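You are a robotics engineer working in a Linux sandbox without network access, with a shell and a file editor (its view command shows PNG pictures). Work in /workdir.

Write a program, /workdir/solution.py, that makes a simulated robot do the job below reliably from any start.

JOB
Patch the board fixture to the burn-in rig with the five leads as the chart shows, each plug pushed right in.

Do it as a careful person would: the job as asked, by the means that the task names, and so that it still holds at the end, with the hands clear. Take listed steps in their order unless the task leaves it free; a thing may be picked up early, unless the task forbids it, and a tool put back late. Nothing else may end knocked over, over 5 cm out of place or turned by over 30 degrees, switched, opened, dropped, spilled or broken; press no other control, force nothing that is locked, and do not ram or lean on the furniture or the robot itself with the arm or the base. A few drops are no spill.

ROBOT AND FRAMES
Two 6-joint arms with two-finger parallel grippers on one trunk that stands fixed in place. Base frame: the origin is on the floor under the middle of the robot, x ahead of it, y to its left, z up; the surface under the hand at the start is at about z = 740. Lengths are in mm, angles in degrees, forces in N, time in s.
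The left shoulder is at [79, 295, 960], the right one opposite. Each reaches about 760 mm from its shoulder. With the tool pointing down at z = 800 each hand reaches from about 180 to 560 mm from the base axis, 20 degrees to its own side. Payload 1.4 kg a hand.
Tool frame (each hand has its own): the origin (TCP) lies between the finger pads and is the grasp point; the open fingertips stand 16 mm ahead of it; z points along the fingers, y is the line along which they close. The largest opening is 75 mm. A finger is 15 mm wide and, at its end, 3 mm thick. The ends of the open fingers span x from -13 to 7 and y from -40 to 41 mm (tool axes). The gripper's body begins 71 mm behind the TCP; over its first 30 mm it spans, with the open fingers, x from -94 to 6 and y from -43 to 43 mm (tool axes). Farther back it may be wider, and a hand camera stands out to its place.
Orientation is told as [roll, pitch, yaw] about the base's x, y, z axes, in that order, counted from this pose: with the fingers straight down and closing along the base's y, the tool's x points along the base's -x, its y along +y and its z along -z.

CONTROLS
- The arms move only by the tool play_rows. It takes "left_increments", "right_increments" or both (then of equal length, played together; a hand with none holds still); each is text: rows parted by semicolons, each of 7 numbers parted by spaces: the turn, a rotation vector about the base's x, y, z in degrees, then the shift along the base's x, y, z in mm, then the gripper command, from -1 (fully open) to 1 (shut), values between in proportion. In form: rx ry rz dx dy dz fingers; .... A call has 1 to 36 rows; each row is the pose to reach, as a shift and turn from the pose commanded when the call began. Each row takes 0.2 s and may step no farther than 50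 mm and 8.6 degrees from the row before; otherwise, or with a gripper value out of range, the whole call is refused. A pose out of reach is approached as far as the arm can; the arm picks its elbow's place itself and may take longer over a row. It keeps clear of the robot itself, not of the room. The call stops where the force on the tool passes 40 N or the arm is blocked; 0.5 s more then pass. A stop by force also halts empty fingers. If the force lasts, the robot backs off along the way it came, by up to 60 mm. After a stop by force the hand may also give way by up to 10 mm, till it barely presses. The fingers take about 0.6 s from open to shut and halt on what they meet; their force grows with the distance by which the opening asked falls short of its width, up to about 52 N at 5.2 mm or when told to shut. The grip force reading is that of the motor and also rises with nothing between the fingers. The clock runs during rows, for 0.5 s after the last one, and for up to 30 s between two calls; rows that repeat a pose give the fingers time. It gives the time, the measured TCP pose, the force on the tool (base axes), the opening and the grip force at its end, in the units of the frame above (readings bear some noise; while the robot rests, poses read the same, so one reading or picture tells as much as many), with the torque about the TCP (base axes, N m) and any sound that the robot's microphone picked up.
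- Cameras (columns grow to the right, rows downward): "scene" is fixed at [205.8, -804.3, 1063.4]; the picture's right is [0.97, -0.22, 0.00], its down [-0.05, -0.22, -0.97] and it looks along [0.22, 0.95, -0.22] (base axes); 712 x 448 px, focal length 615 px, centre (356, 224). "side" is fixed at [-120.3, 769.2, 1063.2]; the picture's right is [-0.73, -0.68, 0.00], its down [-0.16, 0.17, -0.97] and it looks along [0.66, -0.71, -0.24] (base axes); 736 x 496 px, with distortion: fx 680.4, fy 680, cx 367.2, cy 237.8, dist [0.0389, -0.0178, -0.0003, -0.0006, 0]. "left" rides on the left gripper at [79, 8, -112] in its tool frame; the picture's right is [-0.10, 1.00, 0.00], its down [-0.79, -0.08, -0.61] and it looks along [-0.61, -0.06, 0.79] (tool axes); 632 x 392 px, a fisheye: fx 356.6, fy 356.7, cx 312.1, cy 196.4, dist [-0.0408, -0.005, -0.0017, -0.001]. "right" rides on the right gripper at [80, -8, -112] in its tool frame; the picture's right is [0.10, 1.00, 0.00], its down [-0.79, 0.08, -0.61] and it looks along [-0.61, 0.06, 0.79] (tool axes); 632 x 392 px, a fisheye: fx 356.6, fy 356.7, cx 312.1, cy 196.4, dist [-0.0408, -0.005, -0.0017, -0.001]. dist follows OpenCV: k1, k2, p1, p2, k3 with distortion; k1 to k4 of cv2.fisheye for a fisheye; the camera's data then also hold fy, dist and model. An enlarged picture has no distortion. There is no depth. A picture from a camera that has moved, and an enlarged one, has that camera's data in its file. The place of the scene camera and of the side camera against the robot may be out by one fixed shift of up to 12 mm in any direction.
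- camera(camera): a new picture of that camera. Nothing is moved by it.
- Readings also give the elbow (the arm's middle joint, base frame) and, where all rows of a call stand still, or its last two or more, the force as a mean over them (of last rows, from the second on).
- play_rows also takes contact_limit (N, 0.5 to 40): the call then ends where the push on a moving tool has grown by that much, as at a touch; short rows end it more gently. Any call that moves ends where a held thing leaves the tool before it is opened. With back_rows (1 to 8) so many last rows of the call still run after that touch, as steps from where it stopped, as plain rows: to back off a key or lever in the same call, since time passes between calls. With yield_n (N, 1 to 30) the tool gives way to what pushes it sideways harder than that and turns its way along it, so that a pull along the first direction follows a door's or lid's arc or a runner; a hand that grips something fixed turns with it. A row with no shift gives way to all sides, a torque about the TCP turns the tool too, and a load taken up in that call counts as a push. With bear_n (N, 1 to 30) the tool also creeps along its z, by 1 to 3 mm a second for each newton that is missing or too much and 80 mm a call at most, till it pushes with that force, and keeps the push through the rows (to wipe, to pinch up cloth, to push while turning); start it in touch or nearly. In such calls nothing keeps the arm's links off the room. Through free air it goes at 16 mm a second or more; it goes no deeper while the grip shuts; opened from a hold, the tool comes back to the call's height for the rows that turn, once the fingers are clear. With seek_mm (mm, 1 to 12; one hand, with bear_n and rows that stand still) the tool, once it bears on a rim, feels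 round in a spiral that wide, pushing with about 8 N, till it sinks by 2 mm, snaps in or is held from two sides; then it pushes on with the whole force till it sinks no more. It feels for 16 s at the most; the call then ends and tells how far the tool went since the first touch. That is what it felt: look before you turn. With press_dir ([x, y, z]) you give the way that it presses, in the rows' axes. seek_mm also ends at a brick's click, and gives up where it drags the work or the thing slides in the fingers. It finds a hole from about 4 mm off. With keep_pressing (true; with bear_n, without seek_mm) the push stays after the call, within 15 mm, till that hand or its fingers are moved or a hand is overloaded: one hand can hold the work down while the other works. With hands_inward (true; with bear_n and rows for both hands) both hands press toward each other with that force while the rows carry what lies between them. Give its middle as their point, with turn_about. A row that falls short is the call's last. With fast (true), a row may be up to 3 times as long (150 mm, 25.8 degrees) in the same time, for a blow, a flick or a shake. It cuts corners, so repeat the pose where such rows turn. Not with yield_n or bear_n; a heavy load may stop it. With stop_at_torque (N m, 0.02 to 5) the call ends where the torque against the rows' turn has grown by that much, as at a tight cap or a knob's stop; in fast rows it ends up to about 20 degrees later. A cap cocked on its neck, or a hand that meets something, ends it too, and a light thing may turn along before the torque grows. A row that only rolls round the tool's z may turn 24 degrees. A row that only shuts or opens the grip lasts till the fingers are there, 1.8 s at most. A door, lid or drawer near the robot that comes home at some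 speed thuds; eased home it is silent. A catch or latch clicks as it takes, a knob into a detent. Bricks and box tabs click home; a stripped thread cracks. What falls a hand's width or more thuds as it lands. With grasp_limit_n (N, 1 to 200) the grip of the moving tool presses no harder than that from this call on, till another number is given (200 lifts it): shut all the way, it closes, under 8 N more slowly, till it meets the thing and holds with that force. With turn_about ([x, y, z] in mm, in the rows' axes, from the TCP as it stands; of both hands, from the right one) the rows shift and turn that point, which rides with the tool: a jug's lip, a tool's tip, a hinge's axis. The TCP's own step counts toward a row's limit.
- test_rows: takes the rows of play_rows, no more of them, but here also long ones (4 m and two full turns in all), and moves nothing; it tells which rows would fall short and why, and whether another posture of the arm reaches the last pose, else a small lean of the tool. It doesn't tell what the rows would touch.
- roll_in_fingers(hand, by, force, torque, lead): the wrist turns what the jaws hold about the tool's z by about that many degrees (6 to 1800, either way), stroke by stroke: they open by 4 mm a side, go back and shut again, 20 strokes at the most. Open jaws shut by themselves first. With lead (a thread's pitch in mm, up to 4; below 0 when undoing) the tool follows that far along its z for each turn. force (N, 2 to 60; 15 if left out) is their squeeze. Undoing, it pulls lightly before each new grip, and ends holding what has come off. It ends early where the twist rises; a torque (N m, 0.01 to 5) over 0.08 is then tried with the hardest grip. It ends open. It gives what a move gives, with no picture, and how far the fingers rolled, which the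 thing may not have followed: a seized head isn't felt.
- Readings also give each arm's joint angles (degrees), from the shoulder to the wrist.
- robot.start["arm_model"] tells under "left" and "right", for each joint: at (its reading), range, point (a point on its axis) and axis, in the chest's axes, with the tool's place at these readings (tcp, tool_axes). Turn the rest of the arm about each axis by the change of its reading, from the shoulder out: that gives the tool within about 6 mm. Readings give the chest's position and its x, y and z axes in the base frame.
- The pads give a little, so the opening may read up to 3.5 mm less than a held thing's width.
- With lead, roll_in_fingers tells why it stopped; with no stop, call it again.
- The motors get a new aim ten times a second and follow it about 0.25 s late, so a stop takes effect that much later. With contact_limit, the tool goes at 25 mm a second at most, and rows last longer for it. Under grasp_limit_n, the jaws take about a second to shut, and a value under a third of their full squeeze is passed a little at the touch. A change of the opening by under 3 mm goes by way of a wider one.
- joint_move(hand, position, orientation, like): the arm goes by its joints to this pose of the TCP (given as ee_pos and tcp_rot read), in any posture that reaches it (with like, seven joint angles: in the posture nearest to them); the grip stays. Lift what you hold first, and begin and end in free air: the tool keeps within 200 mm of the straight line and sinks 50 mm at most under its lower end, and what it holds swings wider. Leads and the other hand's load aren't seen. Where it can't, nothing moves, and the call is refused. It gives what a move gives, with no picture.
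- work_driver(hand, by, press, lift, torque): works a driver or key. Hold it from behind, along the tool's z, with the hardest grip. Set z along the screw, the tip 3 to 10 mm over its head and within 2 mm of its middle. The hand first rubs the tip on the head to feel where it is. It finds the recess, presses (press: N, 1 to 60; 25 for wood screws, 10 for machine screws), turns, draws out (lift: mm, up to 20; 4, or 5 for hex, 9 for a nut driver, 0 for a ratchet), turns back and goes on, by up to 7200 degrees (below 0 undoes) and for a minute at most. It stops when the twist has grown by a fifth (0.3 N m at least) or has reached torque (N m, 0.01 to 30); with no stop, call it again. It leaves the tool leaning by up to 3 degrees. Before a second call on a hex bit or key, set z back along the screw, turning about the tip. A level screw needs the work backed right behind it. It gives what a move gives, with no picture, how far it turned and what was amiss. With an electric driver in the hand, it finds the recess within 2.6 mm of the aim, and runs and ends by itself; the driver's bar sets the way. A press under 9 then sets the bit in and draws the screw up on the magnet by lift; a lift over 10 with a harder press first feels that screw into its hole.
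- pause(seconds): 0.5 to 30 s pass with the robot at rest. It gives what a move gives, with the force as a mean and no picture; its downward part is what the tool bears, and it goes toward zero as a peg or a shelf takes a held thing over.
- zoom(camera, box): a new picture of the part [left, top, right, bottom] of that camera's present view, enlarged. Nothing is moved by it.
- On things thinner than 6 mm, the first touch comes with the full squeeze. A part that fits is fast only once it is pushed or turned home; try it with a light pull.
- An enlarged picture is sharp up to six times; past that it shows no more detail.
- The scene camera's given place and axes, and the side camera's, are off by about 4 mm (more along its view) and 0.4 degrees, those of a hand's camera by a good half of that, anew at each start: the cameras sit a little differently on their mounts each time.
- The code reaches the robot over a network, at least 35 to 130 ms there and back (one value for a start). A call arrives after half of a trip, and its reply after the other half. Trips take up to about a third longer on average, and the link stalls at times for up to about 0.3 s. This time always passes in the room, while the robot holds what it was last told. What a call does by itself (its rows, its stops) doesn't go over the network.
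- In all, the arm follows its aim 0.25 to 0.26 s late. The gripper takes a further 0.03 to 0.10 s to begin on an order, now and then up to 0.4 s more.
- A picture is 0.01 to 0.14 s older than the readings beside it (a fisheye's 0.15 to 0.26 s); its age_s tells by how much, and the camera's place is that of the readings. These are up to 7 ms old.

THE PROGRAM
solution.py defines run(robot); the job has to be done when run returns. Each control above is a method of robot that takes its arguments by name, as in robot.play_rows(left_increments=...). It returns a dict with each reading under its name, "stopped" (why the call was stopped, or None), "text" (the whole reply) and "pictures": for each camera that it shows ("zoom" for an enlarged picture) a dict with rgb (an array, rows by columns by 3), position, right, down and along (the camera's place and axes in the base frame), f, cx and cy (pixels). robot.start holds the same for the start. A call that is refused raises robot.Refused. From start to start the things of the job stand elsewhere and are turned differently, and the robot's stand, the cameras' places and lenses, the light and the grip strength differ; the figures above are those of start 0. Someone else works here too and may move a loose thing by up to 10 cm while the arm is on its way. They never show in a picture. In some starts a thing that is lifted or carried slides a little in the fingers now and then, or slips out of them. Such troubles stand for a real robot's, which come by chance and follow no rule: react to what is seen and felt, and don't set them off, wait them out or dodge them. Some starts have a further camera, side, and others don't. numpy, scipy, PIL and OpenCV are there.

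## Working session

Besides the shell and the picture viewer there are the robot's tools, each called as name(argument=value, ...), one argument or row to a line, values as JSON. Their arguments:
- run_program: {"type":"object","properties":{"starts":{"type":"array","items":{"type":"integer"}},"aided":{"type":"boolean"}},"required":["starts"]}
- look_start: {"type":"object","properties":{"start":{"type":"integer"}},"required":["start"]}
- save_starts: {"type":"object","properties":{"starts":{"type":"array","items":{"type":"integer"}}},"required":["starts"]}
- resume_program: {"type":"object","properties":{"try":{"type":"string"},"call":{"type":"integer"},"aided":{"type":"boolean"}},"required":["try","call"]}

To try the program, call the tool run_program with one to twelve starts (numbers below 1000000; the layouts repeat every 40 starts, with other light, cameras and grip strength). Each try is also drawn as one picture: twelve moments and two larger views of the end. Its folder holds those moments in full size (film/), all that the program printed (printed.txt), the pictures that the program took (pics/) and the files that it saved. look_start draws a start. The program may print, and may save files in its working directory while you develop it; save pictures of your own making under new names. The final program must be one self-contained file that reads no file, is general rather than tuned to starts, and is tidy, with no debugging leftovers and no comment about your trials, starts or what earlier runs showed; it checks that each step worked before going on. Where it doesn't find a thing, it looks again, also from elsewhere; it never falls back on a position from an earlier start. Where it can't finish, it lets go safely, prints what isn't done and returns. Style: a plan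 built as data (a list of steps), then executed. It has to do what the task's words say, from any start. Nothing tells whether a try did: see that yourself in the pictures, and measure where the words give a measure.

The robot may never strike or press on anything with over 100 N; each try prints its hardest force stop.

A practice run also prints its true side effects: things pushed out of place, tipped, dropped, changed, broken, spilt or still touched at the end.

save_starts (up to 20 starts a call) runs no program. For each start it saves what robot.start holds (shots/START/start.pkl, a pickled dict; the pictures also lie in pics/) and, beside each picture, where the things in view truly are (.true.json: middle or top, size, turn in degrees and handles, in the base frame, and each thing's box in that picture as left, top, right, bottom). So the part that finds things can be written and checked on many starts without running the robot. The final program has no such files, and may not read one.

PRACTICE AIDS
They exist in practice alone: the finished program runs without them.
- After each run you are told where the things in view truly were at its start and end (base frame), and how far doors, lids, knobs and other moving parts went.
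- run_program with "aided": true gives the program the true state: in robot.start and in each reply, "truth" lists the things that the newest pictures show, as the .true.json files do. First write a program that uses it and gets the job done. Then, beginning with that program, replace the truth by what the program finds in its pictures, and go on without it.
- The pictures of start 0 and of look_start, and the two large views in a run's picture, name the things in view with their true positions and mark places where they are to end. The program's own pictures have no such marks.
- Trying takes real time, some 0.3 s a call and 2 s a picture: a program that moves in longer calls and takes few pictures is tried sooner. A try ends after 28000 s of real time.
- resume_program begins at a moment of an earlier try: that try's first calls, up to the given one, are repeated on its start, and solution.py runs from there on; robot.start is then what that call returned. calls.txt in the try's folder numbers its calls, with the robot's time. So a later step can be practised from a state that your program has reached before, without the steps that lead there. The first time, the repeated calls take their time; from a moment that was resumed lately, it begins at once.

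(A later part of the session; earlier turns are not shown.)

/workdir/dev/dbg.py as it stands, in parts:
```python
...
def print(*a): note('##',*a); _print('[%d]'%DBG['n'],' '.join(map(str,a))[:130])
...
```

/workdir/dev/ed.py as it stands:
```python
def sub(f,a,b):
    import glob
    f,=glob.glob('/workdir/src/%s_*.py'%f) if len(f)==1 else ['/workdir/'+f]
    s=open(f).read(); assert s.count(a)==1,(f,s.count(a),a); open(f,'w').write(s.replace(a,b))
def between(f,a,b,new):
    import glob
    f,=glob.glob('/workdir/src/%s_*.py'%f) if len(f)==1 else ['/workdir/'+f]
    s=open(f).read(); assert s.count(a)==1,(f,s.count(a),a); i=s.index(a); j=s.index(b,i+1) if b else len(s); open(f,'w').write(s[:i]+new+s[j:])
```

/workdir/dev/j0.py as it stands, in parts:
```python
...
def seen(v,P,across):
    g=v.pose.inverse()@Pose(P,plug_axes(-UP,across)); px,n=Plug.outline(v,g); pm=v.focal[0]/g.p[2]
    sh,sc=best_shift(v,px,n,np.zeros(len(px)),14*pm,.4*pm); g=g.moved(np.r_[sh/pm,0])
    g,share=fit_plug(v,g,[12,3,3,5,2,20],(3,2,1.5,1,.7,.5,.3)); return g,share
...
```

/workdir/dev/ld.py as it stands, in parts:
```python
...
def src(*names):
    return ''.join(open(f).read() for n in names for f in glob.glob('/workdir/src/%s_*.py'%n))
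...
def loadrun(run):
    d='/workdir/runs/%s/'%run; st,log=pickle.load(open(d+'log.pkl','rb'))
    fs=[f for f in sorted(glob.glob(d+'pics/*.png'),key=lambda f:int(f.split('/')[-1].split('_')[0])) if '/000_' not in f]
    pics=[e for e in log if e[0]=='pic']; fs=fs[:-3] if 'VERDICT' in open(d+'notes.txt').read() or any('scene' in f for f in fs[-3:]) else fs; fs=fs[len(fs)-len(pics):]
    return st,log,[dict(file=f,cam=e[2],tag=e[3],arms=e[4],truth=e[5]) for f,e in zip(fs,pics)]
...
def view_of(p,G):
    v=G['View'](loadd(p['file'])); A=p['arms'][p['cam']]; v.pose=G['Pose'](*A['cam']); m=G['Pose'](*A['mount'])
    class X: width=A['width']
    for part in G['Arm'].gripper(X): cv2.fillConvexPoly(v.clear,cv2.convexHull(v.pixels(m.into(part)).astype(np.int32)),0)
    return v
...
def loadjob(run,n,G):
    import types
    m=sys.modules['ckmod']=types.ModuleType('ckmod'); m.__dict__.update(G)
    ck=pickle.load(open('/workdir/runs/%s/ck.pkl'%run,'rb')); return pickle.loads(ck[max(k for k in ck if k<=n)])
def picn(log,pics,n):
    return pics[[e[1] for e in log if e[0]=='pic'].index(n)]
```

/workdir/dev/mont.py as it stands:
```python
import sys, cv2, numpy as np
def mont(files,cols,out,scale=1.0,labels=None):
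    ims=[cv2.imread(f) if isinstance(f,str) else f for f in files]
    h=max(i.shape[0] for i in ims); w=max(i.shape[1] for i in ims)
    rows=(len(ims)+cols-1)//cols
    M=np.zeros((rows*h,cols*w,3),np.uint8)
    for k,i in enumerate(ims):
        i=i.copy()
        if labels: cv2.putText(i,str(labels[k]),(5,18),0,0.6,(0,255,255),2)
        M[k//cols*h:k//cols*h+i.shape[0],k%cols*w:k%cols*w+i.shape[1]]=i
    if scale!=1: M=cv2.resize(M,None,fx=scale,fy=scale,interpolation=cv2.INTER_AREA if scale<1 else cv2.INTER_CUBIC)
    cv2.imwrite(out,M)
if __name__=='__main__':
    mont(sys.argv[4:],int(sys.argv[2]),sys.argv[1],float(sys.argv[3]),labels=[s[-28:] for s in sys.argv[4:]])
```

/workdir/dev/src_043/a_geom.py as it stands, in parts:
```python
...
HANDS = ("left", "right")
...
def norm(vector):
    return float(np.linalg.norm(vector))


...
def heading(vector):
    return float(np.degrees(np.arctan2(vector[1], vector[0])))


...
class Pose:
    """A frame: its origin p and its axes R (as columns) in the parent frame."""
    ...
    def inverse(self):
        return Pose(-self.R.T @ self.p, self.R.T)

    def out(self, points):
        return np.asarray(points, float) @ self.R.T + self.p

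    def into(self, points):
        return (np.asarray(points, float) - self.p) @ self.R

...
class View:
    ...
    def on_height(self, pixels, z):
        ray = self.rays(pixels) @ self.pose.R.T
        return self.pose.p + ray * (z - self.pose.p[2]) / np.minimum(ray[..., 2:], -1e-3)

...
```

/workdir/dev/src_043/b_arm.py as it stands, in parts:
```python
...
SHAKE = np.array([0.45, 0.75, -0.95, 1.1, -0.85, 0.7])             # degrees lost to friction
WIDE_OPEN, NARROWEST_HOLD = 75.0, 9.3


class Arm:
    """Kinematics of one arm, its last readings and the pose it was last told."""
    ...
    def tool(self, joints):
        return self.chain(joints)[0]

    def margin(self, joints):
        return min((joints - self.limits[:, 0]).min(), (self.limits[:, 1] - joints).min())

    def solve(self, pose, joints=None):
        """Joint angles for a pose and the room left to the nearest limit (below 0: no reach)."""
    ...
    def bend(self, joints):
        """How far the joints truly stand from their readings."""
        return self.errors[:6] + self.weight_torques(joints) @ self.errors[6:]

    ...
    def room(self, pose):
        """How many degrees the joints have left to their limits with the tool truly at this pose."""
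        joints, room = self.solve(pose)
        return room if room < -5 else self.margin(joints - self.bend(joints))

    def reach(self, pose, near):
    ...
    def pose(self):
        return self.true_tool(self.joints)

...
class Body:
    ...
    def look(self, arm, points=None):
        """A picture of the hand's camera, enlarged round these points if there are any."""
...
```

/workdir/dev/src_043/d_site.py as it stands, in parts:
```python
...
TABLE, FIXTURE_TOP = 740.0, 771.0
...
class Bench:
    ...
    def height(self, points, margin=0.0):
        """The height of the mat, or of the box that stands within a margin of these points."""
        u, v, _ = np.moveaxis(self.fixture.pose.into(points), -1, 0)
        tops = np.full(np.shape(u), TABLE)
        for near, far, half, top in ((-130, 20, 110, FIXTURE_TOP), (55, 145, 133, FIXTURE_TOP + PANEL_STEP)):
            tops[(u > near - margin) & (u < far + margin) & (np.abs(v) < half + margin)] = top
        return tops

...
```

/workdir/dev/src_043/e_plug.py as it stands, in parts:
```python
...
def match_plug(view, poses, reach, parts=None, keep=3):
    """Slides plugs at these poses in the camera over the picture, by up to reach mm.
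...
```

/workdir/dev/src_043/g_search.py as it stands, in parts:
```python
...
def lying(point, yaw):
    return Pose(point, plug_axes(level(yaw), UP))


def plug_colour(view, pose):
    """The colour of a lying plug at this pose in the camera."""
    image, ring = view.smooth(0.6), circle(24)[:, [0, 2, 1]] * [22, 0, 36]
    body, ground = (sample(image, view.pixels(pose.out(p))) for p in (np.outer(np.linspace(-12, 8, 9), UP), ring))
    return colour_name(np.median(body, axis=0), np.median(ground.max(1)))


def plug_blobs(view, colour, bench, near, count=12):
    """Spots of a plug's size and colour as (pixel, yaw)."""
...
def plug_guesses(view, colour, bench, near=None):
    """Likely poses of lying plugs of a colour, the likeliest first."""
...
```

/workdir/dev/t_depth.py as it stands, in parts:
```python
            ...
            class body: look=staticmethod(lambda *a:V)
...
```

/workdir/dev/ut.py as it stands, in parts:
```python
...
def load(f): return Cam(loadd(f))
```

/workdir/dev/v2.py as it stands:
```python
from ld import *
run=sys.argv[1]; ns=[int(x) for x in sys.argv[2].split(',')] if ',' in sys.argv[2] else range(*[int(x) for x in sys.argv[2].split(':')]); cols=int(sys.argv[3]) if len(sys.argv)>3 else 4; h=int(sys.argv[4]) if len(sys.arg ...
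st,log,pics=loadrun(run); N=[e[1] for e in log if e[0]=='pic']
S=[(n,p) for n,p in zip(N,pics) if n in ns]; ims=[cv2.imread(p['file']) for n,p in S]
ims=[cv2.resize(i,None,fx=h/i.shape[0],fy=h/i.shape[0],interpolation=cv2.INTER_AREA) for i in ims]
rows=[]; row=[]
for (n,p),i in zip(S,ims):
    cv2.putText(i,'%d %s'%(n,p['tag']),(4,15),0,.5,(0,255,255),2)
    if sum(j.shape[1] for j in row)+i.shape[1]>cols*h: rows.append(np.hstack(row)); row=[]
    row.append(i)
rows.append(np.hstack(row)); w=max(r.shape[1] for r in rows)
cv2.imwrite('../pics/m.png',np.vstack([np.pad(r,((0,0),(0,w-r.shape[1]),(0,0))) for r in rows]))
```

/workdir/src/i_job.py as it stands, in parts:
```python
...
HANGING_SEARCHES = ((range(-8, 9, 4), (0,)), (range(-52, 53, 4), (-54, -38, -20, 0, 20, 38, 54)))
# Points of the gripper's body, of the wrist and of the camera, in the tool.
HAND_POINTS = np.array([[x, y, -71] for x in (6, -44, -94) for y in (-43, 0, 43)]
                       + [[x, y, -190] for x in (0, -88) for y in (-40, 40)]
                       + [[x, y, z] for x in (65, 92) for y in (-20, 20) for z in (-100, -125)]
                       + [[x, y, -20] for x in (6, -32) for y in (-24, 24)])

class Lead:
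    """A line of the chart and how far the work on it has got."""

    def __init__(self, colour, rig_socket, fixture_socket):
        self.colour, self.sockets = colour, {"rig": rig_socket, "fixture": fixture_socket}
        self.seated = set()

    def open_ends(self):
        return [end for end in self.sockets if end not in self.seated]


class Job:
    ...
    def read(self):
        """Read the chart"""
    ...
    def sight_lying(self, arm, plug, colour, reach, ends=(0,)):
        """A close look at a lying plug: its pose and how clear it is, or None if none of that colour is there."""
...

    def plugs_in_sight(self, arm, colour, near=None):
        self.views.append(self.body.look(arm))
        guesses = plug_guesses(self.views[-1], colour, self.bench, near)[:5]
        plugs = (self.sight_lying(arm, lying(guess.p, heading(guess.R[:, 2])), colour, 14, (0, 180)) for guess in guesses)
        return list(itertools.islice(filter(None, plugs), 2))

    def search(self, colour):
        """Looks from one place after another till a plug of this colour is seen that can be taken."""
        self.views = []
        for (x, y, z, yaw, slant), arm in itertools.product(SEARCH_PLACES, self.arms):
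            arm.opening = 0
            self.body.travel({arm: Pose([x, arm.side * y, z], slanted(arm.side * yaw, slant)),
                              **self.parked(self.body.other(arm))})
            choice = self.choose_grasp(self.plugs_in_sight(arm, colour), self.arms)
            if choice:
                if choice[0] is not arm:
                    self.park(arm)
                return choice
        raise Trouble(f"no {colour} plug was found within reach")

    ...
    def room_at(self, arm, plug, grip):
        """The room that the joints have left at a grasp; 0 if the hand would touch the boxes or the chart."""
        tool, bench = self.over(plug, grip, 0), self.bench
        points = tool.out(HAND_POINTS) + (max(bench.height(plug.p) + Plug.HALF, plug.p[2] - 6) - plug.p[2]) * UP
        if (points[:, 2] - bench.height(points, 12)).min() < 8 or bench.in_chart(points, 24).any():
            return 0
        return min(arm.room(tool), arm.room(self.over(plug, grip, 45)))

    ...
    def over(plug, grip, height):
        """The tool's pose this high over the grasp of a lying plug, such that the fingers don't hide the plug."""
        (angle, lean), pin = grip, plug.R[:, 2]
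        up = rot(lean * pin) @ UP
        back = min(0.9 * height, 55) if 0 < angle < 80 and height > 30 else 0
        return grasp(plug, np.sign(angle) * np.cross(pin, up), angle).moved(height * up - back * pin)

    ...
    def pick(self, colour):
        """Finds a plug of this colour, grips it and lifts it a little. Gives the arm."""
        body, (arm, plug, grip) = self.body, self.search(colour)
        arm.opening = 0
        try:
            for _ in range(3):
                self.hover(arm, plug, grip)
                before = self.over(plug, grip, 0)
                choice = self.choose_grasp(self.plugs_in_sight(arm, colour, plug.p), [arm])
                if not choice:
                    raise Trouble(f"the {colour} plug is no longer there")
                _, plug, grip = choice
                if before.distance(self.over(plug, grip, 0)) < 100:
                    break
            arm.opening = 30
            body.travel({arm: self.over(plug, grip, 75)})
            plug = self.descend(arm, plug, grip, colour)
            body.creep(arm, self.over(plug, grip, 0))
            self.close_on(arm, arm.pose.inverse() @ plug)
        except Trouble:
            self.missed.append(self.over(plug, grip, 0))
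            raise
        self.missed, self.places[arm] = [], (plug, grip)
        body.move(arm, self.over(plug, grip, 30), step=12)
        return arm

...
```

View /workdir/pics/m.png

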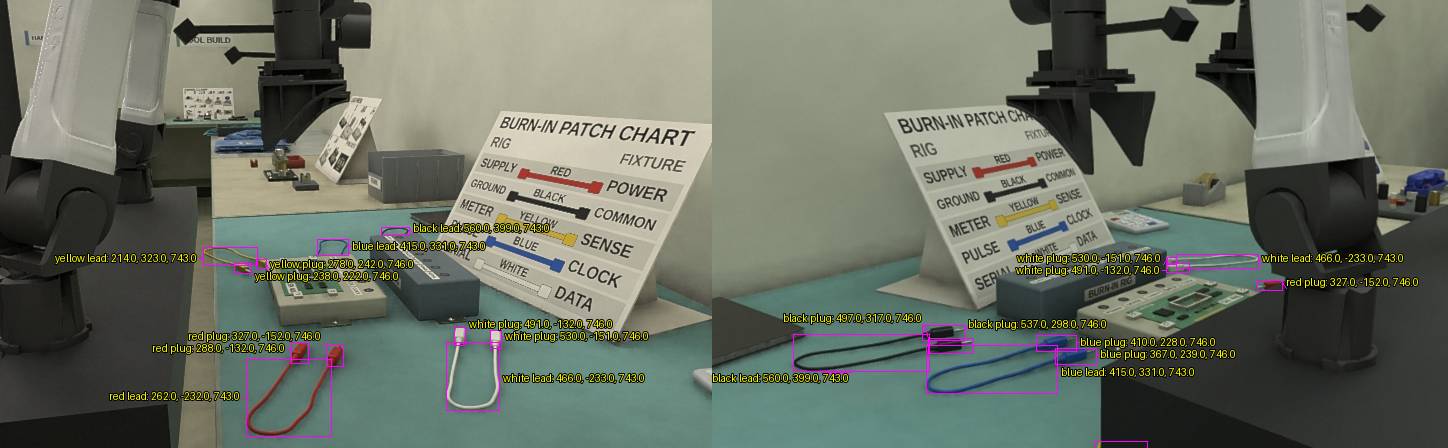

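```bash
cd /workdir/dev; cat > t_tmp.py <<'E'
from ld import *
G={}; exec(src(*'abcdefghi'),G); globals().update({k:v for k,v in G.items() if k[0]!='_'})
np.set_printoptions(precision=0,suppress=True,linewidth=200)
rows=[]
for f in sorted(glob.glob('../runs/0[234]*/log.pkl')):
    st,log=pickle.load(open(f,'rb')); run=f.split('/')[2]
    if 'left' not in st['pictures'] or 'right' not in st['pictures'] or 'arm_model' not in st: continue
    A={h:Arm(st,h) for h in HANDS}
    for n,e in enumerate(log):
        if e[0]!='move': continue
        r=e[2]
        for h in HANDS:
            if r[h+'_ee_pos'][2]>900 or r[h+'_ee_pos'][0]>380: continue
            q=np.array(r[h+'_joint angles'])[Arm.REAL_JOINTS]; bad=any(k.startswith(h) and 'out of reach' in k for k in r) or '40 N' in str(r['stopped']) and h in r['stopped']
            P=A[h].tool(q).out(HAND_POINTS); P=P[P[:,2]<900]
            if len(P): p=P[P[:,0].argmin()]; rows.append((p[0],run,n+1,h,p,A[h].tool(q).into(p),bad,A[h].points[0]))
rows.sort(key=lambda r:r[0]); seen=set()
for r in rows[:90]:
    k=(r[1],r[6],int(r[4][2]/25),int(r[0]/12))
    if k not in seen: print(*r[1:]); seen.add(k)
E
python t_tmp.py | head -50
```

```text
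039_start40 189 left [154. 392. 873.] [-94.  43. -71.] True [ 60. 300. 919.]
039_start40 185 left [158. 395. 883.] [-94.  43. -71.] False [ 60. 300. 919.]
039_start40 203 left [158. 392. 858.] [-94.  43. -71.] True [ 60. 300. 919.]
030_start10 265 right [ 159. -345.  854.] [  92.   20. -125.] True [  60. -300.  919.]
039_start40 179 left [159. 395. 856.] [-94.  43. -71.] False [ 60. 300. 919.]
039_start40 154 left [159. 394. 847.] [-94.  43. -71.] True [ 60. 300. 919.]
039_start40 153 left [160. 397. 847.] [-94.  43. -71.] False [ 60. 300. 919.]
030_start6 203 right [ 162. -330.  849.] [  92.   20. -125.] True [  60. -300.  919.]
039_start15 590 left [162. 122. 891.] [  92.  -20. -100.] False [ 60. 300. 919.]
036_start0 137 left [163. 396. 877.] [-94.  43. -71.] False [ 60. 300. 919.]
036_start0 141 left [165. 393. 834.] [-94.  43. -71.] False [ 60. 300. 919.]
036_start0 142 left [169. 382. 802.] [-94.  43. -71.] False [ 60. 300. 919.]
036_start10 470 right [170.  53. 899.] [  92.   20. -125.] False [  60. -300.  919.]
036_start0 147 left [171. 403. 865.] [ -88.   40. -190.] False [ 60. 300. 919.]
036_start0 149 left [172. 403. 890.] [ -88.   40. -190.] False [ 60. 300. 919.]
030_start6 202 right [ 175. -316.  814.] [  92.   20. -125.] False [  60. -300.  919.]
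022_start19 167 left [176. 426. 870.] [ -88.   40. -190.] False [ 60. 300. 919.]
039_start40 223 left [176. 294. 880.] [  92.  -20. -100.] False [ 60. 300. 919.]
030_start10 264 right [ 176. -330.  811.] [  92.   20. -125.] False [  60. -300.  919.]
022_start19 170 left [180. 427. 855.] [ -88.   40. -190.] False [ 60. 300. 919.]
021_start19 122 left [180. 429. 855.] [ -88.   40. -190.] False [ 60. 300. 919.]
030_start6 378 left [181. 336. 813.] [  92.  -20. -125.] False [ 60. 300. 919.]
030_start10 361 left [182. 314. 784.] [  92.  -20. -125.] False [ 60. 300. 919.]
039_start40 216 left [182. 293. 897.] [  92.  -20. -100.] False [ 60. 300. 919.]
021_start19 124 left [182. 429. 893.] [ -88.   40. -190.] False [ 60. 300. 919.]
022_start19 172 left [182. 427. 892.] [ -88.   40. -190.] False [ 60. 300. 919.]
039_start66 445 left [182.  -1. 898.] [  92.  -20. -100.] False [ 60. 300. 919.]
036_start10 368 left [183. 154. 889.] [  92.  -20. -125.] False [ 60. 300. 919.]
036_start3 110 right [ 183. -126.  846.] [  92.   20. -125.] False [  60. -300.  919.]
030_start10 483 left [184. 300. 897.] [   0.  -40. -190.] False [ 60. 300. 919.]
036_start0 150 left [185. 339. 892.] [-94.  43. -71.] False [ 60. 300. 919.]
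030_start14 109 left [185. 303. 896.] [   0.  -40. -190.] False [ 60. 300. 919.]
036_start10 101 right [185. -59. 856.] [  92.   20. -125.] False [  60. -300.  919.]
039_start50 458 right [187.  62. 860.] [  92.   20. -125.] False [  60. -300.  919.]
036_start6 189 left [188.  -2. 858.] [  92.  -20. -125.] False [ 60. 300. 919.]
039_start40 243 left [188. 439. 859.] [ -88.   40. -190.] False [ 60. 300. 919.]
036_start14 314 left [188. 123. 860.] [  92.  -20. -125.] False [ 60. 300. 919.]
030_start10 93 right [188. -57. 857.] [  92.   20. -125.] False [  60. -300.  919.]
039_start40 238 left [189. 434. 833.] [-94.  43. -71.] False [ 60. 300. 919.]
036_start6 217 left [189.  -5. 838.] [  92.  -20. -125.] False [ 60. 300. 919.]
039_start40 239 left [189. 419. 798.] [-94.  43. -71.] False [ 60. 300. 919.]
029_start19 111 right [189. -66. 854.] [  92.   20. -125.] False [  60. -300.  919.]
```

```bash
cd /workdir/dev; cat > /tmp/e.py <<'E'
import sys; sys.path.insert(0,'/workdir/dev')
from ed import *
s=open('/workdir/src/i_job.py').read(); i=s.index("# Points of the gripper's body"); j=s.index('\n\n\nclass Lead'); blk=s[i:j]
sub('i','\n'+blk,'')
sub('b','WIDE_OPEN, NARROWEST_HOLD = 75.0, 9.3\n','WIDE_OPEN, NARROWEST_HOLD = 75.0, 9.3\nSTAND_FRONT, STAND_TOP = 160.0, 885.0\n'+blk+'\n')
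sub('b','''        """How many degrees the joints have left to their limits with the tool truly at this pose."""
        joints, room = self.solve(pose)
        return room if room < -5 else self.margin(joints - self.bend(joints))
''','''        """With the tool truly at this pose: the degrees left to the joints' limits, or the mm to the robot's stand."""
        joints, room = self.solve(pose)
        if room < -5:
            return room
        joints = joints - self.bend(joints)
        x, _, z = self.tool(joints).out(HAND_POINTS).T
        return min(self.margin(joints), np.maximum(x - STAND_FRONT, z - STAND_TOP).min())
''')
sub('i','return min(arm.room(tool), arm.room(self.over(plug, grip, 45)))','return min(arm.room(tool), arm.room(self.over(plug, grip, 60)))')
E
python /tmp/e.py; awk '$1>=338 && $1<=410' ../runs/039_start8/notes.txt | cut -c1-170;  awk '$1>=210 && $1<=245' ../runs/039_start50/notes.txt | cut -c1-170
```

```text
 338 FETCH black
 341  lying 14 [606.3 294.9 742.1] -123 dip-0 q1.26 sh0.66 sc0.61 T:bla [ -0.3 -16.9   3.9] t90
 342  lying 14 [650.5 274.8 733.9] -123 dip-0 q1.41 sh0.76 sc0.65 T:bla [ -8.5 -20.8  12.1] t90
 342  grasp left [606.3 294.9 742.1] (105, 8)
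 345  lying 14 [601.2 299.8 741.5] -123 dip0 q1.35 sh0.68 sc0.67 T:bla [  4.8 -21.8   4.5] t90
 346  lying 14 [643.7 277.8 732.7] -123 dip0 q1.42 sh0.77 sc0.64 T:bla [ -1.7 -23.8  13.3] t90
 346  grasp left [601.2 299.8 741.5] (105, 8)
 349  lying 22 [601.2 299.7 740.4] -122 dip-0 q1.20 sh0.67 sc0.59 T:bla [  4.8 -21.7   5.6] t90
 351  lying 7 [600.1 296.6 741.8] -122 dip-0 q1.13 sh0.52 sc0.57 T:bla [  5.9 -18.6   4.2] t90
 354  held left 10.9 [-0.9  0.3 12.2] a104 s-0 r1 from [-1.8 -3.9 15.6] a104 s0 r-9 sh0.64 sc0.36
 355  tow [600.1 296.6 741.8] -122 -> [460.  200.  741.8] -90
 364  lying 14 [463.7 199.2 739.1] -105 dip-0 q1.39 sh0.70 sc0.70 T:bla [ -1.7 -13.2   6.9] t90
 365  lying 14 [629.5 261.6 752.8] -42 dip-0 q1.36 sh0.70 sc0.66 T:bla [  7.5 -12.6  -6.8] t90
 365  grasp left [463.7 199.2 739.1] (55.0, 0)
 368  lying 14 None None sh0.30 sc0.40 T:bla [36.3 41.  -1.4] t90
 368 ## Pick up the black lead: the black plug is no longer there
 368 RECOVER
 370 FETCH black
 373  lying 14 [464.1 199.7 739.2] -105 dip0 q1.39 sh0.68 sc0.70 T:bla [ -2.1 -13.7   6.8] t90
 374  lying 14 [642.2 267.9 737.6] -43 dip-0 q1.33 sh0.63 sc0.70 T:bla [ -5.2 -18.9   8.4] t90
 374  grasp left [464.1 199.7 739.2] (55.0, 0)
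 377  lying 14 None None sh0.33 sc0.47 T:bla [35.3 41.5 -1.8] t90
 377 ## Pick up the black lead: the black plug is no longer there
 377 RECOVER
 379 FETCH black
 382  lying 14 [463.6 198.9 742.4] -105 dip-0 q1.47 sh0.76 sc0.71 T:bla [ -1.6 -12.9   3.6] t90
 383  lying 14 [640.9 267.4 739.9] -43 dip0 q1.32 sh0.58 sc0.74 T:bla [ -3.9 -18.4   6.1] t90
 383  grasp left [640.9 267.4 739.9] (-70, 8)
 385 ## Pick up the black lead: the black plug is no longer there
 385 RECOVER
 389 FETCH black
 392  lying 14 [463.2 198.6 739.9] -105 dip-0 q1.50 sh0.77 sc0.72 T:bla [ -1.2 -12.6   6.1] t90
 393  lying 14 [637.9 265.6 741.6] -43 dip-0 q1.36 sh0.65 sc0.72 T:bla [ -0.9 -16.6   4.4] t90
 393  grasp left [463.2 198.6 739.9] (55.0, 16)
 396  lying 14 [460.1 201.4 735.9] -104 dip0 q1.60 sh0.87 sc0.72 T:bla [  1.9 -15.4  10.1] t90
 397  lying 14 None None sh0.33 sc0.40 T:bla [35.4 40.6 -0.9] t90
 397  grasp left [460.1 201.4 735.9] (55.0, 16)
 400  lying 22 [459.1 198.9 736.5] -105 dip0 q1.53 sh0.78 sc0.75 T:bla [  2.9 -12.9   9.5] t90
 402  lying 7 [458.5 199.9 740.1] -105 dip-0 q1.58 sh0.84 sc0.74 T:bla [  3.5 -13.9   5.9] t90
 405  held left 11.1 [-3.  -0.1 19.4] a55 s-1 r1 from [-3.   1.1 19.1] a55 s0 r-15 sh0.71 sc0.72
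 407 SHARE black
 407 HANG
 212  lying 14 [426.8 205.3 740.1] -81 dip0 q1.56 sh0.82 sc0.73 T:blu [-10.8   4.7   6.9] t86
 213  lying 14 [461.1 243.2 741.4] -32 dip-0 q1.57 sh0.80 sc0.77 T:blu [-12.1   6.8   4.6] t90
 213  grasp left [426.8 205.3 740.1] (55.0, 0)
 216  lying 14 [459.5 246.7 740.3] -31 dip-0 q1.59 sh0.86 sc0.73 T:blu [-10.5   3.3   5.7] t90
 217  lying 14 [425.4 207.3 737.4] -80 dip-0 q1.47 sh0.68 sc0.78 T:blu [-9.4  2.7  9.6] t86
 217  grasp left [425.4 207.3 737.4] (55.0, 0)
 220  lying 22 [425.6 206.6 738.7] -80 dip0 q1.60 sh0.85 sc0.76 T:blu [-9.6  3.4  8.3] t86
 222  lying 7 [426.3 205.3 740.1] -80 dip0 q1.55 sh0.73 sc0.82 T:blu [-10.3   4.7   6.9] t87
 225  held left 10.8 [-2.6 -0.2 22. ] a55 s-2 r-0 from [-4.5  0.4 17.6] a53 s-0 r-0 sh0.62 sc0.72
 226 ## Pick up the blue lead: the left hand lost its plug
 226 RECOVER
 227   STOP stopped in row 3 (left hand): the held thing left the tool; the commanded pose is now the measured one []
 229 FETCH blue
 232  lying 14 [429.3 205.3 738.3] -77 dip0 q1.62 sh0.90 sc0.72 T:blu [-11.3   3.7   7.7] t88
 233  lying 14 [449.  227.8 739.9] -39 dip0 q1.60 sh0.84 sc0.76 T:blu [-12.    4.2   7.1] t94
 233  grasp left [429.3 205.3 738.3] (55.0, 0)
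 236  lying 14 [446.8 230.1 743.6] -40 dip0 q1.51 sh0.75 sc0.77 T:blu [-9.8  1.9  3.4] t94
 237  lying 14 [427.7 207.1 740. ] -76 dip-0 q1.56 sh0.85 sc0.71 T:blu [-9.7  1.9  6. ] t88
 237  grasp left [427.7 207.1 740. ] (55.0, 0)
 240  lying 22 [427.9 204.9 737.5] -76 dip-0 q1.55 sh0.80 sc0.76 T:blu [-9.9  4.1  8.5] t88
 242  lying 7 [428.4 204.9 739.8] -76 dip-0 q1.51 sh0.70 sc0.81 T:blu [-10.4   4.1   6.2] t88
 245  held left 10.8 [-9.  -0.2 19.5] a54 s-2 r-0 from [-8.2  1.8 18.1] a54 s-1 r-1 sh0.60 sc0.72
```

```bash
cd /workdir/dev; for r in ../runs/03[69]_*; do grep -B1 " held " $r/notes.txt | grep -A1 "lying" | grep held; done | sed 's/[][]/ /g' | awk '{printf "%s x%s z%s from x%s z%s %s | ", $8,$5,$7,$12,$14,$4; if (NR%3==0) print ""}'; python v2.py 039_start8 367,368,376,395 3 392
```

```text
a-89 x1.3 z13.8 from x0.6 z14.2 10.9 | a55 x-2.3 z17.2 from x-3. z17.1 11.3 | a55 x-0.9 z16.9 from x-1.5 z17.1 10.9 | 
a91 x-0. z15.7 from x1.5 z14.8 10.9 | a91 x-0.6 z16.3 from x0.4 z15.4 10.9 | a55 x-2.6 z19.6 from x-1.3 z19. 10.9 | 
a56 x-3.6 z22.3 from x-4. z20.4 10.9 | a56 x-0.4 z19.7 from x-0.8 z17.8 10.9 | a-90 x1.8 z12. from x0.9 z12.1 10.9 | 
a75 x-1.7 z19.5 from x-2.4 z20.4 10.9 | a-90 x1.9 z13.7 from x2.2 z13.5 11.1 | a-70 x2.3 z12.3 from x1.2 z15.3 11.0 | 
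a54 x0.4 z18.8 from x0.4 z16.8 11.0 | a55 x-2.4 z17.2 from x-2.9 z17.3 11.0 | a91 x1.2 z15.3 from x0.9 z15.6 10.9 | 
a56 x0.3 z17. from x-0.6 z15.1 10.9 | a90 x0.7 z14.7 from x0.7 z14.7 11.0 | a55 x-3.9 z23.3 from x-3.2 z19.9 11.2 | 
a57 x1.3 z21.6 from x-0.7 z21.3 11.2 | a55 x-6.8 z21.2 from x-5.3 z19.7 11.2 | a90 x-1. z16.3 from x0.9 z14.8 11.0 | 
a90 x1.9 z14.4 from x0.4 z15.7 11.2 | a55 x0.4 z16.9 from x0.2 z16. 10.9 | a-90 x-4.6 z20. from x-3.1 z20.1 10.6 | 
a55 x-4.7 z23.9 from x-6.4 z22.6 10.9 | a55 x-3.6 z16.6 from x-4.1 z17.2 10.9 | a55 x-0.4 z14.7 from x-0.9 z15.6 11.1 | 
a-69 x6.5 z20.6 from x6.5 z20.6 10.6 | a55 x-1.4 z16.8 from x-2.6 z16.9 10.9 | a76 x0.9 z21.4 from x0.6 z19.8 10.9 | 
a55 x-1.6 z18.2 from x-1.1 z16.7 11.1 | a55 x-1.5 z15.8 from x-1.5 z16.5 11.0 | a55 x-1.8 z16.5 from x-2.3 z17.7 11.0 | 
a55 x-0.7 z15.9 from x-1.2 z16. 11.0 | a91 x1.2 z18.5 from x2.3 z15.9 11.0 | a91 x-1. z13.8 from x0.1 z13.4 11.0 | 
a91 x2.4 z12.6 from x1.8 z13.4 11.0 | a90 x-1.6 z16.5 from x1.4 z12.2 11.0 | a56 x0.7 z19. from x0.8 z16.6 11.0 | 
a-89 x1.6 z15.3 from x1.3 z15.2 10.9 | a55 x-1.2 z17.3 from x-0.7 z16.6 10.9 | a-90 x-0.6 z12. from x-1.5 z11.5 10.9 | 
a54 x-3.4 z16.9 from x-2.5 z16.5 10.9 | a55 x-0.5 z15.2 from x-1.1 z16.2 10.9 | a91 x1.1 z13.6 from x0.7 z15.2 10.9 | 
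a55 x-0.5 z16. from x-0.2 z16.6 10.9 | a91 x-0. z14.9 from x0.8 z12.4 10.9 | a105 x3.7 z17.1 from x3.7 z17.1 10.7 | 
a55 x-0.8 z15.8 from x-2.2 z15.6 10.9 | a55 x-2.7 z20.3 from x-2.3 z19.7 10.8 | a55 x1.3 z15.8 from x0.9 z15.5 10.8 | 
a-90 x2.3 z12.4 from x1.9 z11.8 10.8 | a55 x-2.6 z22. from x-4.5 z17.6 10.8 | a54 x-9. z19.5 from x-8.2 z18.1 10.8 | 
a55 x-0.9 z18.5 from x-1.8 z17.6 11.2 | a-90 x0.5 z14.7 from x0.8 z13.8 10.8 | a55 x-2.7 z19.2 from x-5.3 z17.4 11.2 | 
a-70 x0.7 z14. from x0.7 z14. 10.9 | a55 x-0.5 z17.5 from x-0.9 z17.4 10.9 | a56 x1.9 z16.4 from x0.6 z15.7 10.9 | 
a55 x-2.1 z17.4 from x-3.1 z16.4 10.9 | a90 x0.6 z13.2 from x-0.5 z14. 10.9 | a55 x0.1 z15.7 from x-0.5 z15.4 10.9 | 
a55 x0.1 z14.5 from x-0.6 z16.2 10.9 | a91 x-0.9 z19.2 from x0.6 z14.7 11.0 | a90 x-1.7 z8.7 from x-0.9 z10.3 12.0 | 
a91 x-5.9 z17.5 from x-1.2 z6.6 11.0 | a55 x-0.9 z17.9 from x-1. z18.1 11.0 | a56 x0.6 z22.6 from x0.1 z21.7 11.0 | 
a55 x-1.9 z15.1 from x-3. z17.6 11.0 | a91 x0.4 z16.4 from x1.3 z14.7 11.0 | a54 x-3.5 z12.8 from x-3.4 z11.4 11.0 | 
a55 x-3.7 z18.4 from x-3. z18.3 10.9 | a54 x-0.9 z15.7 from x-1.5 z15.1 10.9 | a54 x-0.6 z14.6 from x-0.4 z15.2 10.9 | 
a104 x-0.9 z12.2 from x-1.8 z15.6 10.9 | a55 x-3. z19.4 from x-3. z19.1 11.1 | a55 x-0.7 z15.7 from x-0.9 z16.3 10.9 | 
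```

View /workdir/pics/m.png

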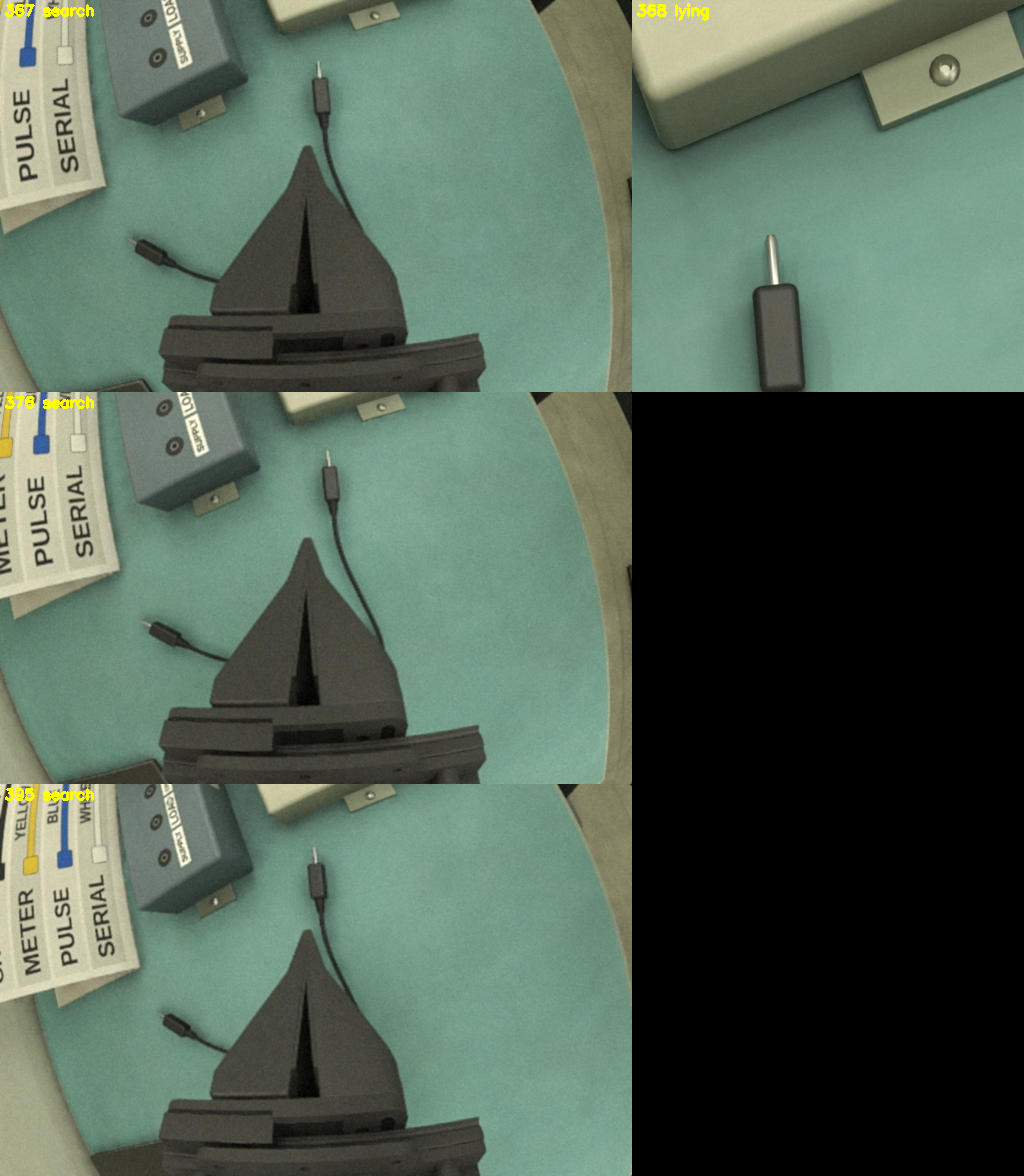

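```bash
cd /workdir/dev; cat > t_tmp.py <<'E'
from ld import *
G={}; exec(src(*'abcdefghi'),G); globals().update({k:v for k,v in G.items() if k[0]!='_'})
st,log,pics=loadrun('039_start8'); j=loadjob('039_start8',360,G); near=np.array([463.7,199,739])
for n in (367,376,395):
    v=view_of(picn(log,pics,n),G); print(n)
    for pixel,yaw in plug_blobs(v,'black',j.bench,near):
        h=j.bench.height(v.on_height(pixel,FIXTURE_TOP+6)); point=v.on_height(pixel,h+6)
        poses=[v.pose.inverse()@lying(point,yaw+end+turn) for end in (0,180) for turn in (-10,-5,0,5,10)]
        s,p=match_plug(v,poses,6)[0]
        if s>0.25 or norm(point-near)<40: print('  ',pixel,yaw,h,point,'%.2f'%s,plug_colour(v,p))
E
python t_tmp.py
```

```text
367
   [321.41 114.42] 105 740.0 [461.93 217.29 746.  ] 0.34 black
   [283.84  29.6 ] 135 740.0 [465.99 144.13 746.  ] 0.26 black
   [310.96  25.22] 30 740.0 [445.67 148.19 746.  ] 0.35 black
   [155.63 115.23] 135 740.0 [583.87 168.52 746.  ] 0.27 black
   [328.73  19.56] 150 740.0 [431.44 148.19 746.  ] 0.47 black
   [232.33  35.02] 120 740.0 [504.61 131.93 746.  ] 0.29 black
376
   [328.55  99.65] 60 740.0 [461.83 209.22 746.  ] 0.53 black
   [292.33  27.09] 135 740.0 [467.92 142.2  746.  ] 0.26 black
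   [340.91  18.31] 150 740.0 [429.34 148.29 746.  ] 0.40 black
   [316.7   25.92] 30 740.0 [449.64 148.29 746.  ] 0.35 black
   [222.66  83.89] 150 740.0 [534.93 166.57 746.  ] 0.26 black
   [247.8   39.17] 120 740.0 [504.47 138.14 746.  ] 0.28 black
395
   [319.53 103.86] 75 740.0 [458.91 211.   746.  ] 0.71 black
   [165.82  73.14] 90 796.0 [544.05 154.01 802.  ] 0.32 black
   [290.43  34.11] 30 740.0 [460.94 147.99 746.  ] 0.29 black
   [331.22  18.21] 150 740.0 [426.39 150.02 746.  ] 0.39 black
   [239.75  86.81] 45 740.0 [515.82 170.35 746.  ] 0.31 black
   [223.84  13.52] 105 740.0 [509.72  97.18 746.  ] 0.33 black
   [232.89  42.6 ] 75 740.0 [509.72 129.7  746.  ] 0.32 black
   [196.69 112.57] 15 740.0 [562.56 172.38 746.  ] 0.30 black
```

```bash
cd /workdir/dev; cat > /tmp/e.py <<'E'
import sys; sys.path.insert(0,'/workdir/dev')
from ed import *
between('i','    def plugs_in_sight(','    def search(','''    def plugs_in_sight(self, arm, colour, known=None):
        """Up to two plugs of this colour; with a known one, only those near it."""
        self.views.append(self.body.look(arm))
        guesses = plug_guesses(self.views[-1], colour, self.bench, known and known.p)[:5] + [known]
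        plugs = (self.sight_lying(arm, lying(guess.p, heading(guess.R[:, 2])), colour, 14, (0, 180))
                 for guess in guesses if guess)
        return list(itertools.islice(filter(None, plugs), 2))

''')
sub('i','self.plugs_in_sight(arm, colour, plug.p)','self.plugs_in_sight(arm, colour, plug)')
E
python /tmp/e.py; cat > t_tmp.py <<'E'
from ld import *
import re
G={}; exec(src(*'abcdefghi'),G); globals().update({k:v for k,v in G.items() if k[0]!='_'})
np.set_printoptions(precision=1,suppress=True,linewidth=200)
rows=[]
for run in sorted(glob.glob('../runs/03[69]_*')):
    run=run.split('/')[-1]; st,log=pickle.load(open('../runs/%s/log.pkl'%run,'rb')); L=open('../runs/%s/notes.txt'%run).read().split('\n'); A={h:Arm(st,h) for h in HANDS}
    for k,l in enumerate(L):
        m=re.match(r' *(\d+)  held (\w+) \S+ \[(.*?)\] a(5\d) ',l)
        if m and 'lying' in L[k-1]:
            n,h=int(m[1]),m[2]; z=float(m[3].split()[2]); e=log[n-3]; r=e[2]; a=A[h]; a.read(r); d=a.told.p-a.tool(e[1][h]).p
            P=log[n-1][4][h]; tool=Pose(*P['tool']); T=min([t for t in log[n-1][5] if 'plug' in t['name']],key=lambda t:norm(t['centre']-tool.p))
            rows.append((z,run,n,h,'F',a.force,'off',d,'dq',a.joints-e[1][h],'pitch %.0f'%np.degrees(np.arccos(-tool.R[2,2])),T['centre'],T['tilt']))
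for r in sorted(rows,key=lambda r:r[0])[::2]: print(*r)
E
python t_tmp.py
```

```text
12.8 039_start66 465 right F [-0.8 -1.   2.9] off [-6.3  2.3 -2.5] dq [ 0.2  1.6  1.6 -4.4 -2.1  1. ] pitch 37 [271.0, -44.0, 746.0] 90
14.6 039_start8 202 left F [1.7 2.1 2.3] off [-0.3  2.  -2.9] dq [-0.6  0.9 -0.3 -0.2 -1.  -0.8] pitch 35 [439.0, 243.0, 746.0] 91
15.1 039_start66 363 left F [-2.1 -0.6 -0.1] off [0.9 0.3 4.7] dq [-0.  -0.7  0.4 -0.2 -0.1 -0.2] pitch 36 [573.0, 318.0, 747.0] 89
15.7 039_start54 325 left F [-0.6  0.4  0.6] off [-2.3  2.3  0.7] dq [-0.6 -0.2  0.9 -0.5 -0.9 -0.8] pitch 35 [460.0, 203.0, 746.0] 90
15.7 039_start8 479 right F [-0.4 -0.2  0.8] off [ 0.6 -0.5  2. ] dq [ 0.1 -0.4 -0.1  0.3  0.4 -0.2] pitch 35 [430.0, -236.0, 746.0] 92
15.8 039_start40 562 right F [ 0.  -0.8 -0.1] off [-0.7 -2.   1.2] dq [-0.5 -0.3  0.3  0.3 -0.2 -0.8] pitch 35 [252.0, -104.0, 746.0] 91
15.9 039_start15 217 left F [-2.  -0.5  1.1] off [-0.2  0.8  2.8] dq [-0.  -0.9  0.7 -0.3  0.4  0.1] pitch 35 [436.0, 129.0, 746.0] 91
16.4 039_start54 152 left F [-1.6 -0.1  0.8] off [-2.   2.7 -1.8] dq [-0.7  0.5  0.2 -0.2 -0.3 -1.1] pitch 35 [317.0, 199.0, 746.0] 91
16.6 036_start3 585 right F [ 0.  -0.5  0.1] off [1.3 0.7 4.2] dq [ 0.1 -0.7  0.   0.3 -0.1  0.2] pitch 35 [426.0, -183.0, 746.0] 89
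16.9 036_start0 222 left F [ 0.6 -0.2 -0.6] off [ 0.4 -0.1  1.6] dq [ 0.1 -0.4  0.1  0.   0.1 -0.1] pitch 35 [369.0, 239.0, 746.0] 90
16.9 039_start40 245 left F [-0.3  1.   4.1] off [1.4 0.5 2.5] dq [-0.4 -0.6  0.4 -0.5 -0.7 -0.5] pitch 36 [276.0, 262.0, 746.0] 90
17.2 036_start0 148 left F [-1.4  0.8  2.4] off [1.5 0.3 2.4] dq [-0.1 -0.6  0.1  0.2 -0.3 -0.1] pitch 36 [281.0, 243.0, 747.0] 88
17.3 039_start40 88 right F [-1.3  0.1  1.2] off [-0.4 -1.   2.5] dq [-0.  -0.7  0.4  0.1  0.5 -0.1] pitch 35 [418.0, -161.0, 746.0] 90
17.5 039_start54 80 right F [-1.6 -0.2  1.4] off [ 1.3 -1.   2.6] dq [-0.1 -0.6  0.1  0.   0.1  0. ] pitch 35 [342.0, -200.0, 746.0] 91
18.2 036_start6 473 right F [0.5 0.  0.3] off [-0.1 -1.9 -0.9] dq [-0.5 -0.1  1.  -1.4 -1.1 -0.4] pitch 35 [538.0, -231.0, 746.0] 91
18.5 039_start50 317 left F [-0.6 -0.3  0.4] off [-1.4  3.5  0.8] dq [-0.6  0.7 -0.9  1.2 -0.8 -1.3] pitch 36 [518.0, 253.0, 747.0] 90
19.0 039_start15 464 right F [-1.  -0.3  0.3] off [ 1.7 -2.1  1.4] dq [-0.3 -0.4 -0.1  0.2  0.2 -0. ] pitch 35 [304.0, -245.0, 746.0] 90
19.4 039_start8 405 left F [-1.3  0.4  3. ] off [0.8 2.  6.6] dq [-0.1 -1.4  0.3  0.9  0.9  0.8] pitch 38 [464.0, 184.0, 748.0] 92
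19.6 036_start0 480 left F [ 0.4 -0.2 -0.7] off [ 0.  -0.2  3.4] dq [ 0.1 -0.9  0.7 -0.6  0.2  0.6] pitch 35 [378.0, 88.0, 780.0] 85
20.3 039_start50 54 right F [-1.1  0.5  0.6] off [ 1.4 -0.4  3. ] dq [-0.  -0.6  0.2 -0.2  0.   0.2] pitch 35 [487.0, -229.0, 746.0] 90
21.6 036_start26 260 left F [ 0.3  0.6 -0.1] off [1.  2.7 4.2] dq [-0.1 -0.9  0.2  0.   0.4 -0.1] pitch 35 [430.0, 356.0, 746.0] 90
22.3 036_start10 57 right F [-0.6  0.6 -0.1] off [1.1 0.5 4.5] dq [ 0.1 -0.9  0.5 -0.3 -0.   0.1] pitch 35 [486.0, -229.0, 746.0] 89
23.3 036_start26 186 left F [0.  0.5 3.4] off [0.  1.6 3.6] dq [-0.4  0.1 -0.7  1.4 -0.3 -0.2] pitch 38 [380.0, 296.0, 747.0] 90
```

```bash
cd /workdir; sed -i 's/body.creep(arm, self.over(plug, grip, 0))/body.creep(arm, self.over(plug, grip, -3))/' src/i_job.py; grep -h "heard" runs/0[23]*/notes.txt | grep -o "('heard', '[^']*')" | sort | uniq -c; for f in runs/0[23]*/notes.txt; do awk -v f=$f '/^ *[0-9]+ [A-Z_]+( [a-z]+)?$/{st=$2} /heard.*(pop|thud)/{print f,$1,st,$NF}' $f; done; dev/mk.sh
```

```text
     12 ('heard', 'pop')
    209 ('heard', 'snap')
      5 ('heard', 'thud')
runs/029_start1/notes.txt 104 RECOVER 'pop')]
runs/029_start1/notes.txt 436 CONNECT_FIXTURE 'pop')]
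runs/029_start1/notes.txt 451 CONNECT_FIXTURE 'pop')]
runs/029_start1/notes.txt 466 CONNECT_FIXTURE 'pop')]
runs/029_start1/notes.txt 477 RECOVER 'pop')]
runs/029_start1/notes.txt 492 CONNECT_FIXTURE 'pop')]
runs/029_start14/notes.txt 377 RECOVER 'pop')]
runs/029_start19/notes.txt 93 RECOVER 'pop')]
runs/029_start3/notes.txt 107 RECOVER 'pop')]
runs/030_start10/notes.txt 403 RECOVER 'pop')]
runs/030_start10/notes.txt 404 RECOVER 'thud')]
runs/036_start0/notes.txt 465 RECOVER 'thud')]
runs/036_start6/notes.txt 243 UNPLUG 'pop')]
runs/037_start3/notes.txt 199 RECOVER 'thud')]
runs/037_start3/notes.txt 202 RECOVER 'thud')]
runs/037_start3/notes.txt 696 RECOVER 'thud')]
runs/039_start15/notes.txt 562 UNPLUG 'pop')]
```

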